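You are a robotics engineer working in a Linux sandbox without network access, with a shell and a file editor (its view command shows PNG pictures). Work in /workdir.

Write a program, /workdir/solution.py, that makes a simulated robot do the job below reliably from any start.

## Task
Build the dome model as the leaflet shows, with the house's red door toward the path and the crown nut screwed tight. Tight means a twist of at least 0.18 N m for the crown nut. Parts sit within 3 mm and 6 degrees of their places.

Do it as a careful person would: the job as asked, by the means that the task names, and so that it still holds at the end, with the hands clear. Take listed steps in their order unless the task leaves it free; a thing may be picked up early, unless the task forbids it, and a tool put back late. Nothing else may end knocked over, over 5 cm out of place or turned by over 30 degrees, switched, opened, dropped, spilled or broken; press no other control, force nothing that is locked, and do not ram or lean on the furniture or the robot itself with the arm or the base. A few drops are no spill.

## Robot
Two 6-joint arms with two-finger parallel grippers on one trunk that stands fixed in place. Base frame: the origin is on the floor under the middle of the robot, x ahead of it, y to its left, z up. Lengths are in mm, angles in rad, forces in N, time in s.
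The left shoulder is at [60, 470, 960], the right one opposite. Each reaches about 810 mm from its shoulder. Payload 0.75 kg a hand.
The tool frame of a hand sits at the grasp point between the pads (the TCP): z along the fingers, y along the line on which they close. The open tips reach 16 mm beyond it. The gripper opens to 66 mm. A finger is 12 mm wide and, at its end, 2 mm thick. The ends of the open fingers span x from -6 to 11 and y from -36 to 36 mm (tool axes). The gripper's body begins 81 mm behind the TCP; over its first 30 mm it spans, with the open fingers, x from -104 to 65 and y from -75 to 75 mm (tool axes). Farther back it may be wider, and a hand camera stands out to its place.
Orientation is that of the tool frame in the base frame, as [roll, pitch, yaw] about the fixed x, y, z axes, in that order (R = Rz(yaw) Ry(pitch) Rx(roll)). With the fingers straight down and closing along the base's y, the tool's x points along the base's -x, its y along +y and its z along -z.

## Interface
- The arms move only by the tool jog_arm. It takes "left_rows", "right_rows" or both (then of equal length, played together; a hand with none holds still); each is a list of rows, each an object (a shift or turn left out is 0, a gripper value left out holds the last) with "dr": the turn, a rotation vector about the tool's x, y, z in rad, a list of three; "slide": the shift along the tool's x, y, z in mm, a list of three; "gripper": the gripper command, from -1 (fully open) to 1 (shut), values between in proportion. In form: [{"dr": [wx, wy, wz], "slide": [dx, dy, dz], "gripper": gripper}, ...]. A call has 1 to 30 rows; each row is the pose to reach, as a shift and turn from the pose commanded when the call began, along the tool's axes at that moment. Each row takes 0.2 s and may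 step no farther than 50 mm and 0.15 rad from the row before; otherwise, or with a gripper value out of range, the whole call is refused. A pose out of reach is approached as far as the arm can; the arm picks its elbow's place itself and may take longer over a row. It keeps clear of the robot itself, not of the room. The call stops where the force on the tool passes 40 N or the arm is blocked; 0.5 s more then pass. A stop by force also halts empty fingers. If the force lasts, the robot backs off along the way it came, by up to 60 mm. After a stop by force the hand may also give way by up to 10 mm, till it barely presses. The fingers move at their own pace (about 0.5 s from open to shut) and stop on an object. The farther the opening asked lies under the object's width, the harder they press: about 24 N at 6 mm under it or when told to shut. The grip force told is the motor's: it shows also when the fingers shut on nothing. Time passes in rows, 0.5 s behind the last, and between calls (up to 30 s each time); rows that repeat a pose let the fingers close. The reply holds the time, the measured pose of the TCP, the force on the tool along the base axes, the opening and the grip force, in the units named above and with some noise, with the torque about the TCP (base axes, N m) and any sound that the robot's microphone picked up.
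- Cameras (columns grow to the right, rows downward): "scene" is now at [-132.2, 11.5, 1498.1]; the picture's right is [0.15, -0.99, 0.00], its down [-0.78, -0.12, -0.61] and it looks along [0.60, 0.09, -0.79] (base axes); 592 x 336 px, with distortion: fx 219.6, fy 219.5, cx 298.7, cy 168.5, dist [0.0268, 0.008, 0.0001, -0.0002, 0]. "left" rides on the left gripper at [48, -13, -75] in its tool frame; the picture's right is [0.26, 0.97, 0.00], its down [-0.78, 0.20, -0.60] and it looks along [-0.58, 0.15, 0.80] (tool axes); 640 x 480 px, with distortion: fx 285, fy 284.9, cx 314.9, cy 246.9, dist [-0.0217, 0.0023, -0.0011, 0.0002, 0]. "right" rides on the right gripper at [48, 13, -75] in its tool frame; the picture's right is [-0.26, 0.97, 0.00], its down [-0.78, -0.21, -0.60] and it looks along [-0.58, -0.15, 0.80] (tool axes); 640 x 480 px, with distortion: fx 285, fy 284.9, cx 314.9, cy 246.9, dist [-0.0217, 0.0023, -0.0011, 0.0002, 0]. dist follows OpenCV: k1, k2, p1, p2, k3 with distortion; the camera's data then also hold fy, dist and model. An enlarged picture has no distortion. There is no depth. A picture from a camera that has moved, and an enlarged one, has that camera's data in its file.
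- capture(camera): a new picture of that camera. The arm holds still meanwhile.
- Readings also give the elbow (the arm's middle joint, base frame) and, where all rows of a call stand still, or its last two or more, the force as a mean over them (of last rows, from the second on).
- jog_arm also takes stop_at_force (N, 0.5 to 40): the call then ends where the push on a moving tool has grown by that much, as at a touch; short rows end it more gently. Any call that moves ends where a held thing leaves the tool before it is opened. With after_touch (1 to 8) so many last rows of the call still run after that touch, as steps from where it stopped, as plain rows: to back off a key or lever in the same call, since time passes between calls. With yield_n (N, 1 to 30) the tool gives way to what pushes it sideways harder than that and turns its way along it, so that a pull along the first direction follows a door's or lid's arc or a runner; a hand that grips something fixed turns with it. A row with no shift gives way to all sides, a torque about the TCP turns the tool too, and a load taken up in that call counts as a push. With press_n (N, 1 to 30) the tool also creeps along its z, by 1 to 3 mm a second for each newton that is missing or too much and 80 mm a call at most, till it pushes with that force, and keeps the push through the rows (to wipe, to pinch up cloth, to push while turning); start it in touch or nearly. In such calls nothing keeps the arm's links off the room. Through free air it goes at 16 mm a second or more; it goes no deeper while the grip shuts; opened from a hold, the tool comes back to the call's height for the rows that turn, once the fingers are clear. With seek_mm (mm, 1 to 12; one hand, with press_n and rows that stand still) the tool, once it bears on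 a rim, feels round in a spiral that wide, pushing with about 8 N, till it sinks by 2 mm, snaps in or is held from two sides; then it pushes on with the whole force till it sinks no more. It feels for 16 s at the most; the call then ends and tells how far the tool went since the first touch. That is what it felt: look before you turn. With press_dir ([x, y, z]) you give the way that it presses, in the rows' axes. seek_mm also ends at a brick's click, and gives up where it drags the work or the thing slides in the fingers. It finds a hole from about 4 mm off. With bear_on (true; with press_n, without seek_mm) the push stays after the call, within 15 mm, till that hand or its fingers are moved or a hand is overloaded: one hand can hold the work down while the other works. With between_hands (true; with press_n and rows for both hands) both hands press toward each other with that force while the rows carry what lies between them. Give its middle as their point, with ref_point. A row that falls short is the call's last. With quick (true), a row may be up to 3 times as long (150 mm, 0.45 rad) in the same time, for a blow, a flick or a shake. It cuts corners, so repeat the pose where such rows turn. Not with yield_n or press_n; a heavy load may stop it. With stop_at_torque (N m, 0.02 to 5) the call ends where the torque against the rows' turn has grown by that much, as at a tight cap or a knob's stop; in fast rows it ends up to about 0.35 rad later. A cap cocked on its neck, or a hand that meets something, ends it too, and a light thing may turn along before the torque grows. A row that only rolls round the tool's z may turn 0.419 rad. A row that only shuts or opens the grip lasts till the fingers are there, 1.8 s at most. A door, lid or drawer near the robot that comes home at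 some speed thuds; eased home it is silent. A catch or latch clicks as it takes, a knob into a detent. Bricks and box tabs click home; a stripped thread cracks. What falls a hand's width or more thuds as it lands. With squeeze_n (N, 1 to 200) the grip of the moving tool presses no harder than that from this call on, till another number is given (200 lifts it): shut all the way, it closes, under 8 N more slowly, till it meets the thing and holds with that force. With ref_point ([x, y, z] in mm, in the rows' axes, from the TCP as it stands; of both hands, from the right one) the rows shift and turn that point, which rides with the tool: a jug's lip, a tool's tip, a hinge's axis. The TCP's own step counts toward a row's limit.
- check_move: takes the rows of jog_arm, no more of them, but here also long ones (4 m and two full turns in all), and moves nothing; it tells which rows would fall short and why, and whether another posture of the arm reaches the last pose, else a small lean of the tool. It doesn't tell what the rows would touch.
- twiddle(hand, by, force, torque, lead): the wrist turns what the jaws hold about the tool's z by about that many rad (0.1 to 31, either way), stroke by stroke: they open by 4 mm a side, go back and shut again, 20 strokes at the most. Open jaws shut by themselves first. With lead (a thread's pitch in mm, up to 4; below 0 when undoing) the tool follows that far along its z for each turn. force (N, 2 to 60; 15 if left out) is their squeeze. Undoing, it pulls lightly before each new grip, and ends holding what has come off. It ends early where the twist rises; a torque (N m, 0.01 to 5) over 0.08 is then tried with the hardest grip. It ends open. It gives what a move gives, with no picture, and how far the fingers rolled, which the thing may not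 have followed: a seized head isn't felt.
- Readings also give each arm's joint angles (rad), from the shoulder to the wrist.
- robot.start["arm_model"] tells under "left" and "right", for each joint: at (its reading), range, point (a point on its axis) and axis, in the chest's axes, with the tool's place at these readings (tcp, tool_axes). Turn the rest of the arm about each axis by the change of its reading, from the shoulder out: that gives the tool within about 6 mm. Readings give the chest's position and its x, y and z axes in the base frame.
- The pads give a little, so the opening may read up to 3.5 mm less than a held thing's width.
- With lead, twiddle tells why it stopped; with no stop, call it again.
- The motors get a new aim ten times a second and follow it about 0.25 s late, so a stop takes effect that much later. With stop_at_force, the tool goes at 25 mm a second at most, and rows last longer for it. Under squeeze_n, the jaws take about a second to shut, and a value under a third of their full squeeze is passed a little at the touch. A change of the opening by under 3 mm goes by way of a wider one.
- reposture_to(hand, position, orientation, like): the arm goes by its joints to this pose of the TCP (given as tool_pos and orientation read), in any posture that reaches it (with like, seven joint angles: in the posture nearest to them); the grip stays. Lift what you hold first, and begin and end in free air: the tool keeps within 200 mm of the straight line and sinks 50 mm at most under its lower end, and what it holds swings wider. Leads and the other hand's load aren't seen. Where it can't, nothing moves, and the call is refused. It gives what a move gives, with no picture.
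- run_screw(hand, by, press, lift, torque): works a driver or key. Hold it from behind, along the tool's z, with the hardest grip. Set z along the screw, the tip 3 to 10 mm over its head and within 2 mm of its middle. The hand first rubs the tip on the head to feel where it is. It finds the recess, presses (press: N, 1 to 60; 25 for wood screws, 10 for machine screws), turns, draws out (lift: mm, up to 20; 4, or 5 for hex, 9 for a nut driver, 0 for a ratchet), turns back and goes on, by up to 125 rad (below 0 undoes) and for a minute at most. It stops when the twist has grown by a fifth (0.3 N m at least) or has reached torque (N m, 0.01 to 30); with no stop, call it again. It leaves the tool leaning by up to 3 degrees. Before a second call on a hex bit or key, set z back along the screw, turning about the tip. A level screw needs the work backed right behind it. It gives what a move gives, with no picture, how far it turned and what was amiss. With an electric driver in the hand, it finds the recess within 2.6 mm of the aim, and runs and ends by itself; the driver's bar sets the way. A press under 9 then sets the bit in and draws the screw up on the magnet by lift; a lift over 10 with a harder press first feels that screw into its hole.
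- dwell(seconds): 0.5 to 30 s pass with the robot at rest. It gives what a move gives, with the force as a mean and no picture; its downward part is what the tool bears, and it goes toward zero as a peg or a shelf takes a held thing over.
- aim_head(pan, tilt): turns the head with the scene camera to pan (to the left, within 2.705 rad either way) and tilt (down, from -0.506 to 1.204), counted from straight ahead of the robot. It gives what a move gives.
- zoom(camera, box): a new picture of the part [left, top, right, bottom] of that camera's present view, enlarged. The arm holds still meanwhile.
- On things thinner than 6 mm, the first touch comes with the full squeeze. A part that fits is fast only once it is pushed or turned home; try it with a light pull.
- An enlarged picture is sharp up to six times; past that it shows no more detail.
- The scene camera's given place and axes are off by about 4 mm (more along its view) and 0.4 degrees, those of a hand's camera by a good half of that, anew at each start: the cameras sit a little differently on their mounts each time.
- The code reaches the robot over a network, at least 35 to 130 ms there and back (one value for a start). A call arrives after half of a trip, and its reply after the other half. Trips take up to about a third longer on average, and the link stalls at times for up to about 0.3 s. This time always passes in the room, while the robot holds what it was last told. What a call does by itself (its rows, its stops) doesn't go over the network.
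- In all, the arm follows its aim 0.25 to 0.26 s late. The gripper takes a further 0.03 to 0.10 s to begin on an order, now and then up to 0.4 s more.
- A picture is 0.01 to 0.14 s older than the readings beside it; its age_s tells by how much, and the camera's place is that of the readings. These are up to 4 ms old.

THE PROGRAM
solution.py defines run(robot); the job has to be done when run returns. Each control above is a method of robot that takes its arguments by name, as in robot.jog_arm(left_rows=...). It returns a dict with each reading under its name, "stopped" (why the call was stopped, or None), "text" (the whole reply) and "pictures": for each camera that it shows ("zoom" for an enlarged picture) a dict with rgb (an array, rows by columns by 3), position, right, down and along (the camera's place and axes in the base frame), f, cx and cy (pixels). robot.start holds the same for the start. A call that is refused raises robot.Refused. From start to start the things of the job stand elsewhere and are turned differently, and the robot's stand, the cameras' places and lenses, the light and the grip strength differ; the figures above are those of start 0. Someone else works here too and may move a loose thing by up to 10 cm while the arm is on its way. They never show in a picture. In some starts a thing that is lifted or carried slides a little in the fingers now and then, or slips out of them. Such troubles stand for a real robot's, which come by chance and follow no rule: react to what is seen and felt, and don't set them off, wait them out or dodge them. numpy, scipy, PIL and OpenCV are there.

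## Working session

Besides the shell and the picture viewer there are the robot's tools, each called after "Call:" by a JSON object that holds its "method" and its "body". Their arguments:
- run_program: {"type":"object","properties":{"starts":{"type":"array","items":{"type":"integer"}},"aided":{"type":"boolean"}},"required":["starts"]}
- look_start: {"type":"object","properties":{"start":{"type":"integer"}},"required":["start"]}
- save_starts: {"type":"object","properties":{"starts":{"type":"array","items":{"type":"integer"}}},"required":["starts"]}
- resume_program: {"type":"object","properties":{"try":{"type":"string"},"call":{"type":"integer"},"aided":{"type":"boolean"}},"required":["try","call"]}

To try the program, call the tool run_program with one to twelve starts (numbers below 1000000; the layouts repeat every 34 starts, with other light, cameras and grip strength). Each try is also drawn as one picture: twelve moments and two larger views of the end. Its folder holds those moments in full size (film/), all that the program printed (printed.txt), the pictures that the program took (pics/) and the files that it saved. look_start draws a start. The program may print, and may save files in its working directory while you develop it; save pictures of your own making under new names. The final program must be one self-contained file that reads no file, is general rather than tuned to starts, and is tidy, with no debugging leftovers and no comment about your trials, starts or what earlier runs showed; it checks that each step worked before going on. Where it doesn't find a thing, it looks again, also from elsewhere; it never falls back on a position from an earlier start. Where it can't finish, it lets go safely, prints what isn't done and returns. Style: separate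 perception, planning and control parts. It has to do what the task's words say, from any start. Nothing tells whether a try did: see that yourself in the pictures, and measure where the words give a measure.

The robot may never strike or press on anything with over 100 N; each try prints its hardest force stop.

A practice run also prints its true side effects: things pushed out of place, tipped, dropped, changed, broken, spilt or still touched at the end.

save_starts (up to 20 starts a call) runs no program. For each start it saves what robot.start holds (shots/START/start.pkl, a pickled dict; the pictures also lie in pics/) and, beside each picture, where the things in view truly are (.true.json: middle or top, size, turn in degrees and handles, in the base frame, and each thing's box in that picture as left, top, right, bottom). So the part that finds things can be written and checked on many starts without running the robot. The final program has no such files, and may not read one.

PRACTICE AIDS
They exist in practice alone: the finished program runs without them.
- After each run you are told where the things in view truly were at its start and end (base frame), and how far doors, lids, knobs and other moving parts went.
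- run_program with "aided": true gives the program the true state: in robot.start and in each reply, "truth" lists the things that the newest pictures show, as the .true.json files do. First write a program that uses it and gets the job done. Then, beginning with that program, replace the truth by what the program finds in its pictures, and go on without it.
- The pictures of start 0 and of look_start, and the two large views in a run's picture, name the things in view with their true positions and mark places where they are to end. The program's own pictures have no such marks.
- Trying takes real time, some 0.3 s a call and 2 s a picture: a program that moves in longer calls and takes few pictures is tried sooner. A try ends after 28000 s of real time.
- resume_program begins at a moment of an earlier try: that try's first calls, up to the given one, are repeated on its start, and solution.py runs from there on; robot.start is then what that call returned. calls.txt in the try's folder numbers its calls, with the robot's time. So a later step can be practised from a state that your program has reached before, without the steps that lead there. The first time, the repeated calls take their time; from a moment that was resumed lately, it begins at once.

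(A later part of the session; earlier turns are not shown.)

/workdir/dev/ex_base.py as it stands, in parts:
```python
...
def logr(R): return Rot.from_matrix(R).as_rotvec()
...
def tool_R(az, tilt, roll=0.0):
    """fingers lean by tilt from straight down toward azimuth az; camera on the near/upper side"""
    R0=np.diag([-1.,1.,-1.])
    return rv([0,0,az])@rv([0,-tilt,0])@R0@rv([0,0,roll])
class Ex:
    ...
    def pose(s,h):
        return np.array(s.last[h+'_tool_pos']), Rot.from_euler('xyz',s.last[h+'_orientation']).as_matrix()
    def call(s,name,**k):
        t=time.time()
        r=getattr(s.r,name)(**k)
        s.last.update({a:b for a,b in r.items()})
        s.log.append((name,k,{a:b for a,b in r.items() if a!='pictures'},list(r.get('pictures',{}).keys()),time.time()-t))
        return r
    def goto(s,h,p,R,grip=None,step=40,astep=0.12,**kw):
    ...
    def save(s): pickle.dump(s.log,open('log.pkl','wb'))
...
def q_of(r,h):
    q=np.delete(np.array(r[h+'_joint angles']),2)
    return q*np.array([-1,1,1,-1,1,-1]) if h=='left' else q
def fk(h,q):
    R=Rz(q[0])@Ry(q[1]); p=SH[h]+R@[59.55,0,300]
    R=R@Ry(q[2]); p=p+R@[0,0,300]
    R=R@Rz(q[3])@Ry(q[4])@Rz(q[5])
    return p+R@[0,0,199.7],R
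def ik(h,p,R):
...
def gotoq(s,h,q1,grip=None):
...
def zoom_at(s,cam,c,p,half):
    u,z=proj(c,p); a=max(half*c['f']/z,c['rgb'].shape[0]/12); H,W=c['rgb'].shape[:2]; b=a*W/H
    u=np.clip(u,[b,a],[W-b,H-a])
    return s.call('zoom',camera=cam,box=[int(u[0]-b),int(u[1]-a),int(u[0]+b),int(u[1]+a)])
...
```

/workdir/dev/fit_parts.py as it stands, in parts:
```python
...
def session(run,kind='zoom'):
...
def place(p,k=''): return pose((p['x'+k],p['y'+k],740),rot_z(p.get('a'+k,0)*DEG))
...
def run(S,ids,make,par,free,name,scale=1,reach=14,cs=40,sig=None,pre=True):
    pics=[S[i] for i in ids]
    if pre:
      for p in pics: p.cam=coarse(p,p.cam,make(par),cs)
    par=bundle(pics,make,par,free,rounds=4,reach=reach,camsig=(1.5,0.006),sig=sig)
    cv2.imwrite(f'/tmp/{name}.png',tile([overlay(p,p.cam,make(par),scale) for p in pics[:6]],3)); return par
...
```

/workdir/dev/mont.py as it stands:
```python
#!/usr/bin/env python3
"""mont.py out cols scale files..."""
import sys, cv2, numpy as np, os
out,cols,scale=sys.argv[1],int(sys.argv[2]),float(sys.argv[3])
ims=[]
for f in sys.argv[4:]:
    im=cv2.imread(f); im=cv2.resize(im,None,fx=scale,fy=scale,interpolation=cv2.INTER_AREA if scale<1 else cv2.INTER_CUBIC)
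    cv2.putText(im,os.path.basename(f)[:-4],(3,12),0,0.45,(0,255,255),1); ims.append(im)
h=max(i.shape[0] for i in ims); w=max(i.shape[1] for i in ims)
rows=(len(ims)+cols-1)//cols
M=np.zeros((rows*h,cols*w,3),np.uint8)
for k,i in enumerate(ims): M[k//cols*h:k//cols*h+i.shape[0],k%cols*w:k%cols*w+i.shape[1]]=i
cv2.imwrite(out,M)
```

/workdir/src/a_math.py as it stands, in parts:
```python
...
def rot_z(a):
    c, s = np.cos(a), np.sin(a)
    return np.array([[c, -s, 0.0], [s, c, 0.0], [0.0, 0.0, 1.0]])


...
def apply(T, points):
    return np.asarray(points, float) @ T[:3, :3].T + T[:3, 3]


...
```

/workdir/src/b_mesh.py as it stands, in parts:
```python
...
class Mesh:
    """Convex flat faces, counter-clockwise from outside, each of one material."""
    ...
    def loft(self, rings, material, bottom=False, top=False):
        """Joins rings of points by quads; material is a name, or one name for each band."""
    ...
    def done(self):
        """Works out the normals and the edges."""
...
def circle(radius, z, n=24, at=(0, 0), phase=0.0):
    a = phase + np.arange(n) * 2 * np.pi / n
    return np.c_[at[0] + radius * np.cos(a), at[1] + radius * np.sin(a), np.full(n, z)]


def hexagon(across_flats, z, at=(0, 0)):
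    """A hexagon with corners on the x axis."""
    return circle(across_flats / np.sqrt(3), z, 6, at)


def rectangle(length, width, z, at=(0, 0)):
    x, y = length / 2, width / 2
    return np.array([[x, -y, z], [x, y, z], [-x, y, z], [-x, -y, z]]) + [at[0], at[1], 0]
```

View /tmp/m.png

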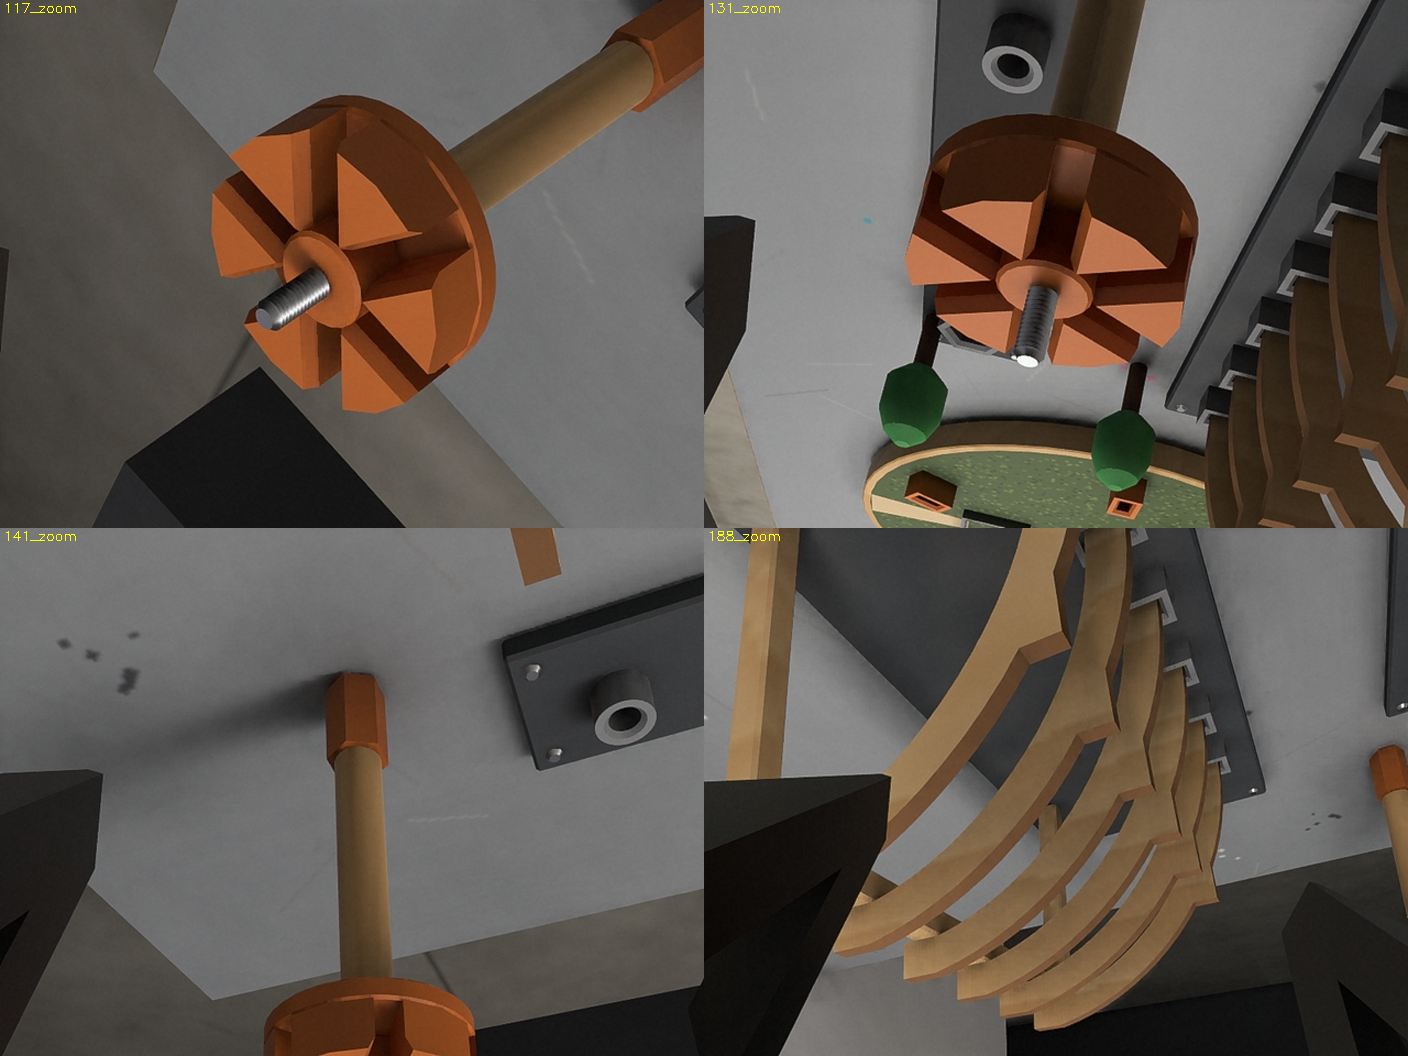

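```bash
cd /workdir/dev; cat > fit_parts2.py <<'E'
from fit_parts import *
def mast(p):
    m=Mesh().loft([hexagon(p['f0'],0),hexagon(p['f1'],p['z0']),hexagon(p['f1'],p['z1'])],'orange',True,True)
    m.loft([circle(p['rs'],p['z1'],20),circle(p['rs'],p['z2'],20)],'wood')
    m.loft([circle(27,p['z2'],36),circle(27,p['z3'],36)],'orange',True,True)
    m.loft([circle(p['rb'],p['z3'],20),circle(p['rb'],p['z6'],20)],'orange',top=True)
    m.loft([circle(p['rt'],p['z6'],12),circle(p['rt'],p['z7'],12),circle(p['ru'],151,12)],'steel',top=True)
    def wedge(g,z):
        R=p['rw']; a=30*DEG-np.arcsin(g/R)
        return np.array([[2*g,0,z]]+[[R*np.cos(t),R*np.sin(t),z] for t in np.linspace(-a,a,4)])
    for k in range(6):
        T=pose(R=rot_z(k*60*DEG))
        m.loft([apply(T,wedge(g,z)) for g,z in((p['g0'],p['z3']),(p['g0'],p['z4']),(p['g1'],p['z5']))],'orange',top=True)
    return m.done()
def rib(p):
    # origin: middle of the foot; +x outward
    ro,ri,zc=p['ro'],p['ri'],p['zc']; secs=[((ri,0),(ro,0))]
    a1,a2=p['k1']*DEG,p['k2']*DEG
    arc=lambda r,a:(r*np.cos(a),zc+r*np.sin(a))
    for a in np.linspace(0,a1,6): secs.append((arc(ri,a),arc(ro,a)))
    secs.append((arc(ri,(a1+a2)/2),(p['kx'],arc(ro,a2)[1]+p['kz'])))
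    eo,ei=np.arccos(p['e']/ro),np.arccos(p['e']/ri)
    for t in np.linspace(0,1,11): secs.append((arc(ri,a2+t*(ei-a2)),arc(ro,a2+t*(eo-a2))))
    h=p['t']/2
    return Mesh().loft([[[o[0]-118,-h,o[1]],[o[0]-118,h,o[1]],[i[0]-118,h,i[1]],[i[0]-118,-h,i[1]]] for i,o in secs],'wood',True,True).done()
def box(m,x0,x1,y0,y1,z0,z1,mat):
    at=((x0+x1)/2,(y0+y1)/2); return m.loft([rectangle(x1-x0,y1-y0,z,at) for z in(z0,z1)],mat,True,True)
def rack(p):
    m=Mesh(); box(m,p['x0'],p['x1'],-p['yw'],p['yw'],0,9,'plate')
    box(m,p['b0'],p['b1'],-p['bw'],p['bw'],p['bz0'],p['bz1'],'wood')
    for s in(1,-1): box(m,p['b0'],p['b1'],s*p['py']-p['pw'],s*p['py']+p['pw'],9,p['bz0'],'wood')
    for k in range(6):
        at=(0,(k-2.5)*37)
        m.loft([rectangle(p['sl'],p['sw'],9,at),rectangle(p['sl'],p['sw'],p['sz'],at),rectangle(p['il'],p['iw'],p['sz'],at),rectangle(p['il'],p['iw'],9,at)],'steel')
    return m.done()
if __name__=='__main__':
    S=session('007_start8')
    par=dict(x=353,y=566,a=150+30,f0=13,f1=16,z0=3,z1=26,rs=7,z2=118,z3=122,rb=8.5,z6=136,rt=3,z7=149.5,ru=2,rw=26.5,g0=3.3,g1=5,z4=130,z5=134)
    run(S,[117,131,141,108,113,122,126,135,145],lambda p:[(mast(p),place(p))],par,list(par),'mast',cs=10,sig=dict(z3=3,z2=3))
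    par=dict(x=445,y=407.5,ro=125,ri=111,zc=13.5,k1=26,k2=36,kx=112,kz=0,e=11,t=6,x0=-25,x1=130,yw=125,b0=88,b1=100,bw=118,bz0=110,bz1=122,py=112,pw=6,sl=24,sw=16,sz=21,il=16,iw=8)
    def mk(p):
        r=rib(p); return [(rack(p),place(p))]+[(r,pose((p['x'],p['y']+(k-2.5)*37,749),rot_z(np.pi))) for k in range(6)]
    run(S,[188,174,168,178,184,193,197,203,205],mk,par,list(par),'rib',pre=False)
    ims=[cv2.imread(f'/tmp/{n}.png') for n in('mast','rib')]
    cv2.imwrite('/tmp/m.png',cv2.resize(np.vstack([ims[0][:480],ims[1]]),None,fx=.85,fy=.85,interpolation=cv2.INTER_AREA))
E
python3 fit_parts2.py | grep -v "round [012]"
```

```text
round 3 n 5946 w 0.367 rms 0.436
x=355.02(0.53), y=559.93(0.53), a=180.67(0.11), f0=15.61(0.21), f1=16.08(0.05), z0=0.97(1.37), z1=27.47(0.18), rs=6.87(0.02), z2=117.84(0.09), z3=122.25(0.09), rb=9.53(0.02), z6=135.15(0.07), rt=2.99(0.03), z7=149.56(0.19), ru=2.08(0.04), rw=26.96(0.02), g0=1.92(0.03), g1=5.14(0.01), z4=127.65(0.20), z5=136.04(0.07)
round 3 n 18522 w 0.433 rms 0.367
x=444.03(0.53), y=404.72(0.51), ro=125.03(0.04), ri=110.98(0.05), zc=16.09(0.12), k1=24.29(0.09), k2=34.31(0.05), kx=115.09(0.07), kz=-0.01(0.08), e=10.53(0.10), t=6.10(0.02), x0=-25.01(0.04), x1=125.28(0.20), yw=117.30(0.06), b0=91.44(0.07), b1=103.49(0.07), bw=107.45(0.07), bz0=121.62(0.11), bz1=131.72(0.10), py=102.81(0.04), pw=4.24(0.03), sl=23.63(0.06), sw=15.48(0.05), sz=21.73(0.09), il=18.14(0.08), iw=10.19(0.07)
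```

View /tmp/m.png

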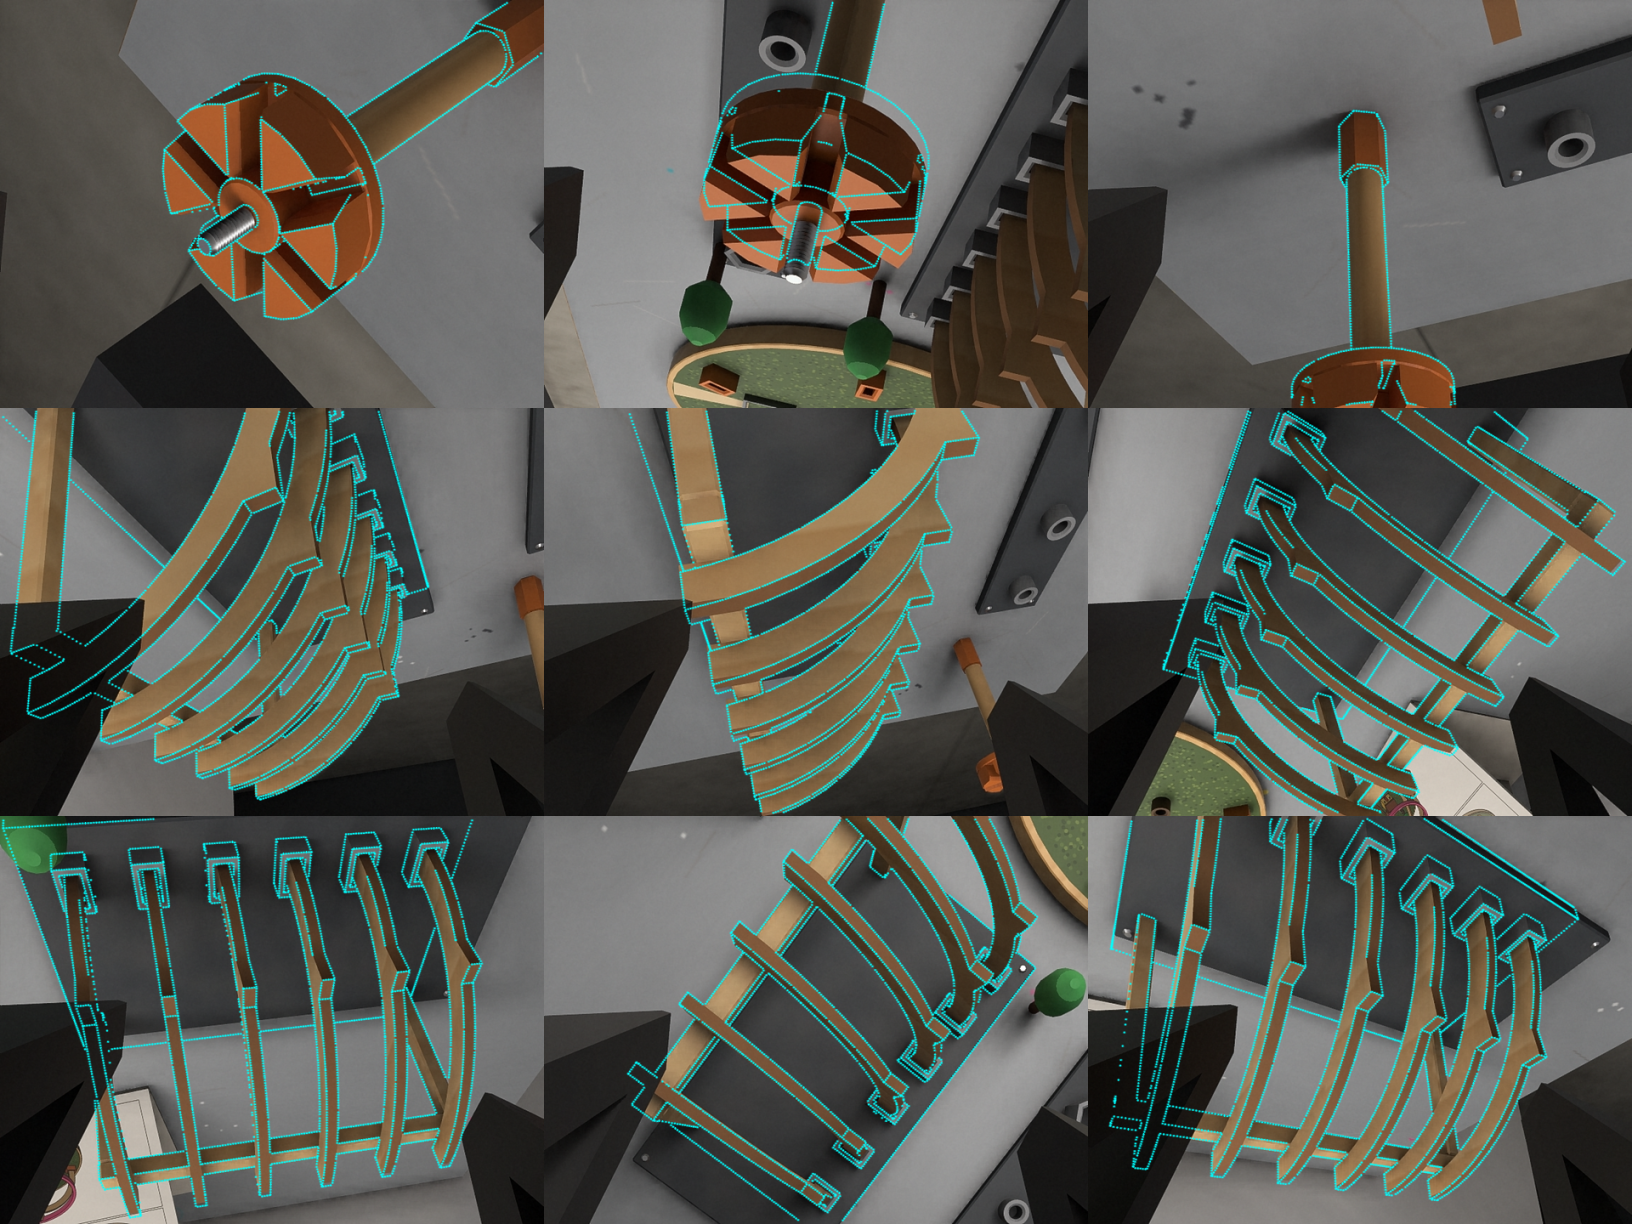

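```bash
cd /workdir
cat dev/ex_base.py > solution.py; cat >> solution.py <<'E'
def run(robot):
    e=Ex(robot)
    # fingers seen by the other hand
    P=np.array([380,20,1080.])
    e.gotoq('right',ik('right',np.array([380,-120,1050.]),tool_R(np.pi/2-0.2,0.9)))
    for roll,g,tilt in ((0,-1,1.3),(0,1,1.3),(1.2,-1,0.5),(1.2,1,0.5),(-1.9,-1,0.5),(0,-1,0.2),(0,0.3,0.2),(2.0,0.3,0.3),(0.5,1,0.1)):
        q=ik('left',P+[0,70,0],tool_R(-np.pi/2+0.3,tilt,roll))
        if q is None: print('no',roll,tilt); continue
        e.gotoq('left',q,grip=g); r=e.call('jog_arm',left_rows=[dict(gripper=g)])
        c=e.call('capture',camera='right')['pictures']['right']
        p,R=e.pose('left'); e.zoom_at('right',c,p-40*R[:,2],85)
        e.call('capture',camera='left')
    e.gotoq('left',ik('left',np.array([300,600,1080.]),tool_R(0,0)),grip=-1)
    # fine motion
    R=tool_R(0.6,0.6); P=np.array([530,-30,930.])
    e.gotoq('right',ik('right',P,R))
    for ax in range(3):
        out=[]; c=P.copy(); p0=e.pose('right')[0]
        for s in [1]*8+[-1]*16+[1]*8:
            c[ax]+=s; r=e.goto('right',c,R); out.append(np.r_[c-P,e.pose('right')[0]-P,r['right_contact_force']])
        np.save(f'fine{ax}.npy',out)
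    for k in range(3):
        r=e.call('dwell',seconds=1.0); print(r['right_tool_pos'],r['right_contact_force'])
    e.save()
E
```

```text
(no output)
```

Call:
{"method": "run_program", "body": {"starts": [8]}}

```text
start 8: the program ran to its end; ended at 134 s after 148 calls; force stops 0; side effects: none; picture: runs/008_start8/film.png
truly, at the start (base frame, mm): plywood rib middle [495.0, 500.0, 818.0], turned 180.0 degrees; plywood rib middle [495.0, 463.0, 818.0], turned 180.0 degrees; plywood rib middle [495.0, 426.0, 818.0], turned 180.0 degrees; plywood rib middle [495.0, 389.0, 818.0], turned 180.0 degrees; plywood rib middle [495.0, 352.0, 818.0], turned 180.0 degrees; plywood rib middle [495.0, 315.0, 818.0], turned 180.0 degrees; model tree middle [403.0, 308.0, 770.0], turned -65.0 degrees; model tree middle [311.0, 322.0, 779.0], turned -115.0 degrees; dome mast middle [353.0, 566.0, 816.0], turned 150.0 degrees; model house middle [359.0, -291.0, 756.0], turned 33.0 degrees; house roof middle [333.0, -127.0, 753.0], turned 17.0 degrees; pink hoop middle [555.0, -284.0, 746.0], turned 77.0 degrees; crown nut middle [525.0, -104.0, 748.0], turned 13.0 degrees; round turf base middle [420.0, 100.0, 761.0], turned -90.0 degrees; leaflet middle [744.0, 128.0, 873.0], turned -83.0 degrees
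truly, at the end (base frame, mm): plywood rib middle [495.0, 500.0, 818.0], turned 180.0 degrees; plywood rib middle [495.0, 463.0, 818.0], turned 180.0 degrees; plywood rib middle [495.0, 426.0, 818.0], turned 180.0 degrees; plywood rib middle [495.0, 389.0, 818.0], turned 180.0 degrees; plywood rib middle [495.0, 352.0, 818.0], turned 180.0 degrees; plywood rib middle [495.0, 315.0, 818.0], turned 180.0 degrees; model tree middle [403.0, 308.0, 770.0], turned -65.0 degrees; model tree middle [311.0, 322.0, 779.0], turned -115.0 degrees; dome mast middle [353.0, 566.0, 816.0], turned 150.0 degrees; model house middle [359.0, -291.0, 756.0], turned 33.0 degrees; house roof middle [333.0, -127.0, 753.0], turned 17.0 degrees; pink hoop middle [555.0, -284.0, 746.0], turned 77.0 degrees; crown nut middle [525.0, -104.0, 748.0], turned 13.0 degrees; round turf base middle [420.0, 100.0, 761.0], turned -90.0 degrees; leaflet middle [744.0, 128.0, 873.0], turned -83.0 degrees
[528.7, -31.2, 924.4] [1.1, 1.1, -0.3]
[528.6, -31.2, 924.5] [1.6, 2.2, 0.1]
[528.5, -31.2, 924.5] [1.2, 1.6, -0.5]
```

```bash
cd /workdir; P=runs/008_start8/pics; dev/mont.py /tmp/m.png 3 0.75 $(ls $P/*zoom.png); python3 - <<'E'
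import numpy as np
np.set_printoptions(precision=1, suppress=True, linewidth=200)
A=[np.load(f'/workdir/runs/008_start8/fine{a}.npy') for a in range(3)]
for a in range(3):
    print('axis',a,'cmd ',A[a][:,a]); 
    for k in range(3): print('  meas',k,A[a][:,3+k])
    print('  F',A[a][:,6+a])
E
```

```text
axis 0 cmd  [ 1.  2.  3.  4.  5.  6.  7.  8.  7.  6.  5.  4.  3.  2.  1.  0. -1. -2. -3. -4. -5. -6. -7. -8. -7. -6. -5. -4. -3. -2. -1.  0.]
  meas 0 [-1.4 -0.9 -0.3  0.9  1.7  3.8  3.9  4.6  4.7  4.6  3.7  3.6  2.8  2.6  1.   0.4 -0.7 -1.5 -2.7 -4.1 -5.1 -6.3 -7.6 -8.8 -8.8 -7.9 -7.6 -7.6 -6.6 -6.4 -4.1 -3.3]
  meas 1 [ 0.3  0.5  1.4  1.1  1.7  1.5  1.4  1.9  2.   1.9  1.1  0.9  0.2 -0.3 -0.9 -0.7 -1.  -1.3 -2.4 -1.6 -2.  -1.7 -1.9 -2.2 -2.1 -1.5 -0.8 -0.7  0.3  0.4 -0.1  0.1]
  meas 2 [ -0.4  -0.4   0.7   0.1  -0.1  -0.3  -0.3   0.2   0.2  -0.2  -3.5  -3.9  -5.7  -7.8 -10.3 -11.5 -13.  -15.1 -15.7 -16.1 -15.3 -15.4 -14.  -14.9 -14.7 -11.9 -10.7 -10.4  -7.1  -6.7  -3.6  -2.2]
  F [-7.6 -7.3 -8.3 -7.  -8.3 -7.4 -7.3 -7.9 -7.8  2.   2.9  3.5  5.8  5.7  7.4  7.9  8.7  9.5  9.1  9.4  9.9  9.3  8.8  9.   4.  -1.7 -2.  -2.1 -3.2 -4.3 -4.8 -6. ]
axis 1 cmd  [ 1.  2.  3.  4.  5.  6.  7.  8.  7.  6.  5.  4.  3.  2.  1.  0. -1. -2. -3. -4. -5. -6. -7. -8. -7. -6. -5. -4. -3. -2. -1.  0.]
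  meas 0 [-1.6 -0.6 -0.6 -0.6 -0.4 -1.3 -0.8 -0.5  0.  -0.1 -0.9 -1.6 -2.2 -3.3 -3.6 -2.3 -2.2 -2.7 -2.8 -2.4 -1.8 -2.1 -2.3 -2.4 -2.4 -2.4 -1.7 -1.7 -0.8  0.1 -0.3  0.4]
  meas 1 [ 0.6  1.5  1.6  2.6  2.9  4.4  4.8  5.6  6.1  6.1  5.6  4.8  4.1  3.3  2.9  1.5  0.7  0.  -1.8 -2.1 -2.6 -4.2 -6.  -6.  -6.1 -6.2 -5.7 -5.6 -5.  -4.  -2.7 -1.7]
  meas 2 [  1.6   1.7   1.7   2.2   2.    1.8   1.4   1.8   1.3   0.7  -2.   -5.6  -7.1 -10.2 -11.3 -11.3 -12.3 -13.7 -15.3 -15.1 -15.  -15.9 -15.8 -15.7 -15.5 -15.3 -12.4 -12.1  -9.2  -7.4  -5.3  -2.3]
  F [-7.7 -7.3 -6.1 -7.3 -7.2 -8.3 -7.6 -8.2  1.1  3.8  3.8  5.2  5.9  6.7  7.1  7.2  7.7  8.3  9.1  8.5 10.2  9.1  9.5  8.9  7.   0.9 -1.7 -1.3 -3.2 -3.6 -4.4 -5.8]
axis 2 cmd  [ 1.  2.  3.  4.  5.  6.  7.  8.  7.  6.  5.  4.  3.  2.  1.  0. -1. -2. -3. -4. -5. -6. -7. -8. -7. -6. -5. -4. -3. -2. -1.  0.]
  meas 0 [ 0.5  0.1  0.  -0.6 -0.5  0.1  0.2 -0.2 -0.3 -0.3  0.3  0.1 -0.3 -0.7 -0.7 -0.5 -0.5  0.   0.1  0.2 -0.3 -0.2 -0.4 -0.4 -0.4 -0.5 -0.7 -0.8 -1.1 -1.  -1.2 -1.3]
  meas 1 [-1.7 -1.3 -1.5 -2.1 -2.  -1.2 -1.1 -0.8 -0.7 -0.6 -0.3 -0.2 -0.3 -0.4 -0.4  0.   0.   0.2  0.4  0.6 -0.1  0.  -0.1 -0.1  0.  -0.1 -0.2 -0.4 -0.9 -0.9 -1.1 -1.2]
  meas 2 [-2.3 -2.2 -2.3 -2.7 -2.1  0.5  2.2  2.2  2.3  2.3  2.7  1.3  0.3 -0.9 -0.9 -0.7 -0.8 -0.8 -1.  -1.2 -3.2 -3.3 -5.  -5.2 -5.3 -5.5 -5.4 -5.6 -5.6 -5.5 -5.6 -5.6]
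  F [-0.5 -0.5 -0.1 -1.8 -2.2 -2.7 -1.6 -0.1  1.4 -0.5  1.3  1.2  1.1  1.   0.9  1.4  2.1  1.5  1.1  1.7  2.6  1.   2.1  1.4  1.1  0.2  0.9 -0.4 -1.5 -0.6 -0.9  0.5]
```

View /tmp/m.png

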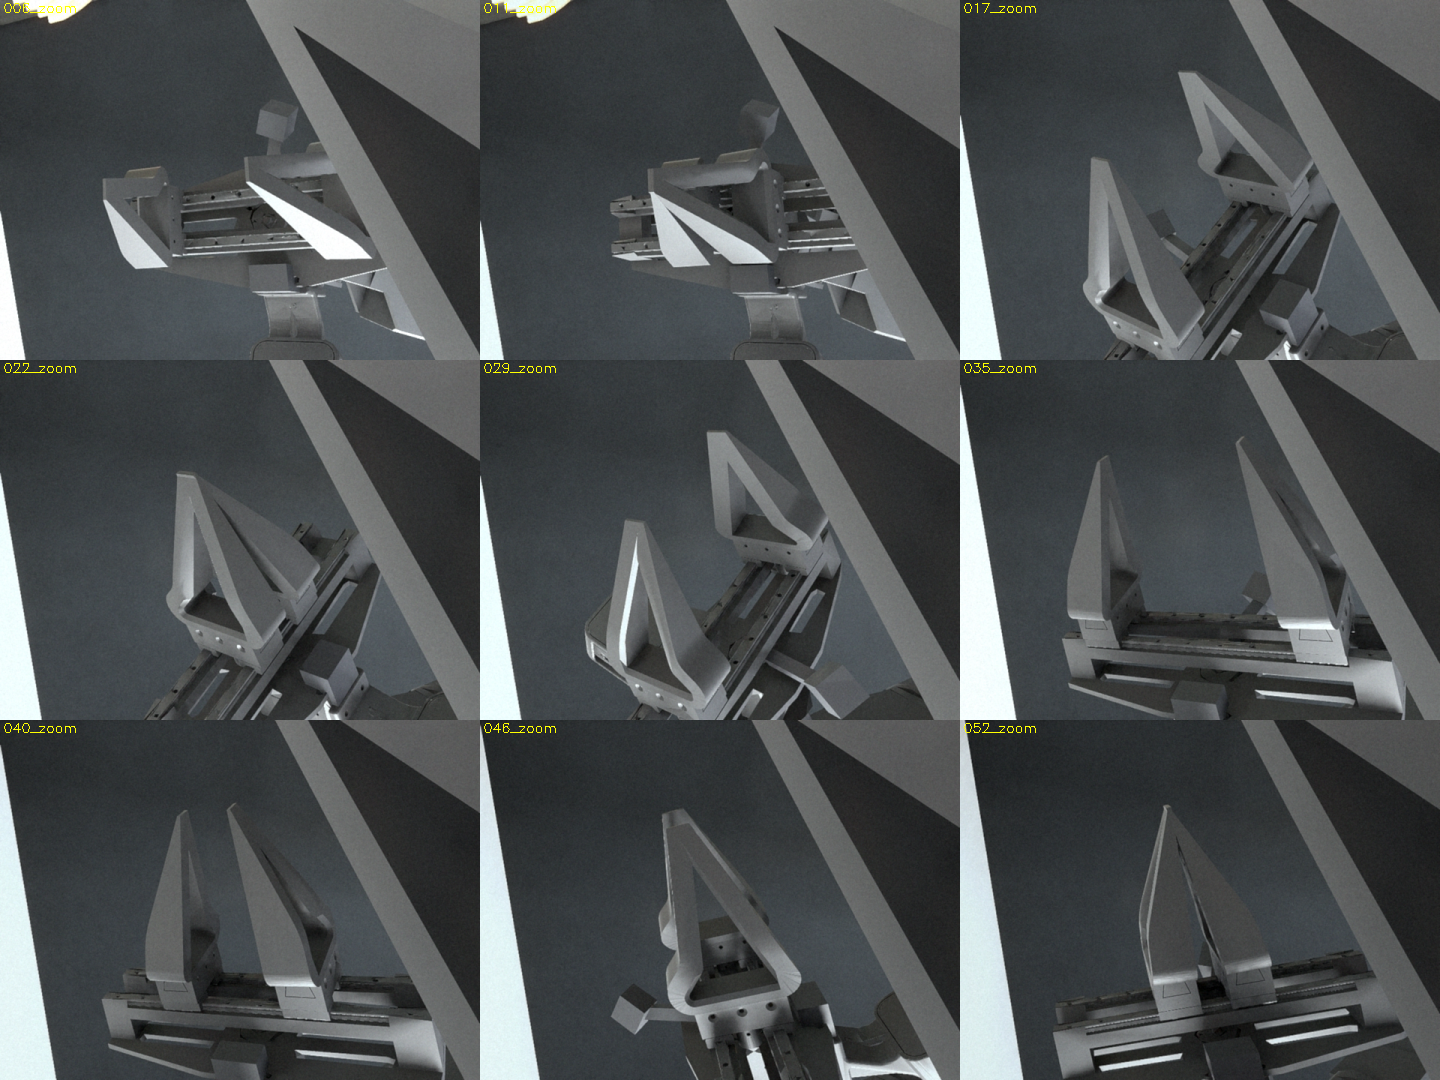

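```bash
cd /workdir/dev; python3 -c "import matplotlib; print(matplotlib.__version__)"; cat > fine.py <<'E'
from lib import *
import ex_base as X
log=pickle.load(open('/workdir/runs/008_start8/log.pkl','rb'))
L=[l for l in log if l[0]=='jog_arm'][-96:]
A=np.vstack([np.load(f'/workdir/runs/008_start8/fine{a}.npy') for a in range(3)])
R=X.tool_R(0.6,0.6); P=np.array([530,-30,930.])
qc=np.array([X.ik('right',P+a[:3],R) for a in A])
qm=np.array([X.q_of(l[2],'right') for l in L])
qi=np.array([X.ik('right',np.array(l[2]['right_tool_pos']),Rotation.from_euler('xyz',l[2]['right_orientation']).as_matrix()) for l in L])
q0=qc[-1]; print(q0)
np.set_printoptions(precision=1,linewidth=220)
for j in range(6):
    print('j',j); print(' c',np.round((qc[:40,j]-q0[j])*1e3).astype(int)); print(' m',np.round((qm[:40,j]-q0[j])*1e3).astype(int)); print(' e',np.round((qm[:40,j]-qc[:40,j])*1e3).astype(int))
print('ik-joint diff sd',(qi-qm).std(0)*1e3,(qi-qm).mean(0)*1e3)
print('err range',(qm-qc).min(0)*1e3,(qm-qc).max(0)*1e3)
t=2*np.pi/4096
for j in range(6): print(j,'quant',abs(np.exp(2j*np.pi*qm[:,j]/t).mean()),abs(np.exp(2j*np.pi*qi[:,j]/t).mean()))
E
python3 fine.py
```

```text
[ 0.785  0.696  1.066 -0.146  0.793  0.256]
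j 0
 c [ -1  -3  -4  -5  -7  -8  -9 -10  -9  -8  -7  -5  -4  -3  -1   0   1   3   4   5   7   8   9  11   9   8   7   5   4   3   1   0   1   3   4   5   7   8   9  11]
 m [-1 -1 -1 -3 -3 -5 -7 -7 -7 -7 -7 -7 -7 -7 -5 -3 -3 -3 -1  0  2  4  6  6  6  7  7  6  6  6  2  2  0  0  0  2  2  6  6  6]
 e [ 1  2  3  3  4  3  3  4  3  1  0 -1 -3 -4 -3 -3 -4 -5 -5 -5 -4 -4 -3 -4 -3 -1  1  1  2  4  1  2 -1 -2 -4 -3 -4 -2 -3 -4]
j 1
 c [  3   6   9  12  15  18  21  24  21  18  15  12   9   6   3   0  -3  -6  -9 -12 -15 -18 -20 -23 -20 -18 -15 -12  -9  -6  -3   0   3   6   9  12  15  18  21  24]
 m [ 6  9 11 16 20 27 27 30 30 30 30 30 30 30 30 28 28 28 25 21 16 14  7  6  4  4  4  4  4  4  4  4  4 11 11 14 16 18 21 25]
 e [ 3  3  2  4  4  8  5  5  8 11 14 18 21 24 27 28 31 33 33 32 30 31 27 29 24 21 18 15 12  9  7  4  1  5  2  2  0 -1 -1  0]
j 2
 c [ -5 -11 -16 -22 -27 -33 -39 -44 -39 -33 -27 -22 -16 -11  -5   0   5  11  16  21  26  32  37  42  37  32  26  21  16  11   5   0  -5 -11 -16 -22 -27 -33 -39 -44]
 m [-14 -19 -28 -33 -40 -52 -52 -61 -61 -59 -48 -48 -43 -36 -29 -26 -21 -15  -5   0   7  13  18  27  27  20  16  16   7   6  -3  -7 -19 -29 -29 -36 -40 -43 -48 -55]
 e [ -9  -8 -12 -11 -13 -19 -13 -17 -22 -26 -21 -26 -27 -25 -24 -26 -26 -26 -21 -21 -19 -19 -19 -15 -10 -12 -10  -5  -9  -5  -8  -7 -14 -18 -13 -14 -13 -10  -9 -11]
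j 3
 c [  1   3   4   5   7   8   9  11   9   8   7   5   4   3   1   0  -1  -3  -4  -5  -7  -8 -10 -11 -10  -8  -7  -5  -4  -3  -1   0  -1  -1  -2  -3  -3  -4  -5  -5]
 m [13 13 13 15 15 19 19 19 19 19 19 19 19 17 15 13 13 12 12  8  8  6  5  3  3  3  5  5  6  6 10 12 12 12 12 10 10 10 10  8]
 e [12 10  9 10  8 11 10  8 10 11 12 14 15 14 14 13 14 15 16 14 15 14 15 14 13 11 12 11 10  9 11 12 13 13 14 13 13 14 15 13]
j 4
 c [  2   4   7   9  11  14  16  18  16  14  11   9   7   4   2   0  -2  -4  -6  -9 -11 -13 -15 -17 -15 -13 -11  -9  -6  -4  -2   0   3   5   8  10  13  16  18  21]
 m [24 26 29 33 34 40 40 43 45 43 38 38 38 33 31 29 27 26 20 17 17 15 13  8  8 12 13 13 17 17 22 22 29 33 33 38 40 41 43 48]
 e [22 22 23 25 23 27 25 25 30 30 27 30 32 29 29 29 30 31 27 26 28 28 28 25 23 25 24 22 24 22 25 22 27 28 26 28 27 26 25 27]
j 5
 c [ -2  -5  -7  -9 -11 -14 -16 -18 -16 -14 -11  -9  -7  -5  -2   0   2   5   7   9  12  14  16  19  16  14  12   9   7   5   2   0   1   3   4   5   6   8   9  10]
 m [-15 -17 -19 -22 -22 -27 -27 -29 -29 -29 -27 -26 -24 -22 -19 -17 -15 -13 -12  -8  -6  -3   1   2   2   1  -3  -3  -6  -6 -12 -15 -15 -15 -12 -10 -10  -6  -6  -6]
 e [-13 -12 -12 -13 -10 -13 -11 -11 -13 -15 -15 -17 -17 -17 -17 -17 -17 -17 -19 -17 -17 -17 -15 -17 -14 -13 -14 -12 -13 -10 -14 -15 -16 -17 -16 -15 -16 -13 -15 -16]
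ik-joint diff sd [0.7 0.8 1.5 1.3 1.3 1.6] [ 0.  -0.4  0.5 -0.2 -1.4  1.2]
err range [ -5.3  -0.7 -31.3   8.3  19.3 -19.1] [ 5.1 37.2 -4.6 16.2 33.9 -9.1]
0 quant 0.1794003373394292 0.07759263868754473
1 quant 0.39257925354593687 0.14171003379463634
2 quant 0.13256166454838103 0.12614258762207073
3 quant 0.3749297590926163 0.04487143278682516
4 quant 0.09420098839952125 0.09876762795525929
5 quant 0.17981045614272395 0.1012490986064369Traceback (most recent call last):
  File "<string>", line 1, in <module>
    import matplotlib; print(matplotlib.__version__)
    ^^^^^^^^^^^^^^^^^
ModuleNotFoundError: No module named 'matplotlib'
```

```bash
cd /workdir
cat dev/ex_base.py > solution.py; cat >> solution.py <<'E'
def run(robot):
    e=Ex(robot); rng=np.random.default_rng(0); D=[]
    def rep(h,q):
        p,R=fk(h,q); r=e.call('reposture_to',hand=h,position=list(p),orientation=list(Rot.from_matrix(R).as_euler('xyz')))
        e.cmd[h]=(p,R); return r
    def step(h,q,n=1,tag=''):
        p0,R0=e.cmd[h]; p,R=fk(h,q)
        rows=[dict(slide=list(R0.T@(p-p0)*(i+1)/n),dr=list(logr(R0.T@R)*(i+1)/n)) for i in range(n)]
        r=e.call('jog_arm',**{h+'_rows':rows}); e.cmd[h]=(p,R); D.append((tag,h,q.copy(),*e.pose(h),np.array(r[h+'_contact_force']),np.array(r[h+'_ft_torque']),q_of(r,h)))
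    h='right'; q=ik(h,np.array([530,-30,930.]),tool_R(0.6,0.6))
    r=rep(h,q); print(r['text'])
    for j,amp,s in ((0,12,0.5),(1,32,1.),(2,26,1.)):
        c=q.copy(); c[j]-=0.03; step(h,c,2,'pre')
        for k in range(14): c[j]+=0.0005; step(h,c,1,f'a{j}') if 0 else None
        c=q.copy(); step(h,c,2,f'up{j}')
        for k in range(16): c[j]+=0.0005; step(h,c,1,f'up{j}')
        for k in range(14): c[j]-=0.003 if j else 0.001; step(h,c,1,f'dn{j}')
        for k in range(12): c[j]-=0.0005; step(h,c,1,f'dn{j}')
    for h,sg in(('right',-1),('left',1)):
      n=0
      while n<14:
        P=np.array([rng.uniform(330,600),sg*rng.uniform(50,550),rng.uniform(980,1050)])
        q=ik(h,P,tool_R(rng.uniform(-1.5,1.5),rng.uniform(0,1),rng.uniform(-2.5,2.5)))
        if q is None or q[4]<0.3: continue
        n+=1
        e.gotoq(h,q-0.05); step(h,q,3,'U'); e.gotoq(h,q+0.05); step(h,q,3,'D')
      e.gotoq(h,ik(h,np.array([300,sg*550,1080.]),tool_R(0,0)))
    pickle.dump(D,open('D.pkl','wb'))
    e.save()
E
```

```text
(no output)
```

Call:
{"method": "run_program", "body": {"starts": [8]}}

```text
start 8: the program ran to its end; ended at 348 s after 259 calls; force stops 0; side effects: none; picture: runs/009_start8/film.png
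truly, at the start (base frame, mm): plywood rib middle [495.0, 500.0, 818.0], turned 180.0 degrees; plywood rib middle [495.0, 463.0, 818.0], turned 180.0 degrees; plywood rib middle [495.0, 426.0, 818.0], turned 180.0 degrees; plywood rib middle [495.0, 389.0, 818.0], turned 180.0 degrees; plywood rib middle [495.0, 352.0, 818.0], turned 180.0 degrees; plywood rib middle [495.0, 315.0, 818.0], turned 180.0 degrees; model tree middle [403.0, 308.0, 770.0], turned -65.0 degrees; model tree middle [311.0, 322.0, 779.0], turned -115.0 degrees; dome mast middle [353.0, 566.0, 816.0], turned 150.0 degrees; model house middle [359.0, -291.0, 756.0], turned 33.0 degrees; house roof middle [333.0, -127.0, 753.0], turned 17.0 degrees; pink hoop middle [555.0, -284.0, 746.0], turned 77.0 degrees; crown nut middle [525.0, -104.0, 748.0], turned 13.0 degrees; round turf base middle [420.0, 100.0, 761.0], turned -90.0 degrees; leaflet middle [744.0, 128.0, 873.0], turned -83.0 degrees
truly, at the end (base frame, mm): plywood rib middle [495.0, 500.0, 818.0], turned 180.0 degrees; plywood rib middle [495.0, 463.0, 818.0], turned 180.0 degrees; plywood rib middle [495.0, 426.0, 818.0], turned 180.0 degrees; plywood rib middle [495.0, 389.0, 818.0], turned 180.0 degrees; plywood rib middle [495.0, 352.0, 818.0], turned 180.0 degrees; plywood rib middle [495.0, 315.0, 818.0], turned 180.0 degrees; model tree middle [403.0, 308.0, 770.0], turned -65.0 degrees; model tree middle [311.0, 322.0, 779.0], turned -115.0 degrees; dome mast middle [353.0, 566.0, 816.0], turned 150.0 degrees; model house middle [359.0, -291.0, 756.0], turned 33.0 degrees; house roof middle [333.0, -127.0, 753.0], turned 17.0 degrees; pink hoop middle [555.0, -284.0, 746.0], turned 77.0 degrees; crown nut middle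 [525.0, -104.0, 748.0], turned 13.0 degrees
clock: 1.7
left_tool_pos: [403.7, 355.1, 1014.7]
left_orientation: [3.136, -0.012, 3.14]
left_contact_force: [0.7, -0.4, 0.7]
left_ft_torque: [-0.07, 0.08, 0.04]
left_width: 66.0
left_grip_force: 0.2
left_joint angles: [0.323, 0.03, 0.0, 1.686, -0.002, 1.44, 0.321]
left_elbow: [125.0, 448.0, 1257.9]
right_tool_pos: [528.0, -30.9, 923.5]
right_orientation: [-3.142, 0.581, -2.543]
right_contact_force: [-0.1, 1.0, 2.7]
right_ft_torque: [-0.04, 0.12, -0.06]
right_width: 66.0
right_grip_force: 0.1
right_joint angles: [0.785, 0.703, 0.0, 1.066, -0.143, 0.803, 0.255]
right_elbow: [229.0, -301.0, 1149.9]
chest position: [0.2, 0.0, 959.9]
chest axes: [[1.0, 0.0, 0.0], [0.0, 1.0, 0.0], [0.0, 0.0, 1.0]]
head pan, tilt: [0.305, 0.881]
```

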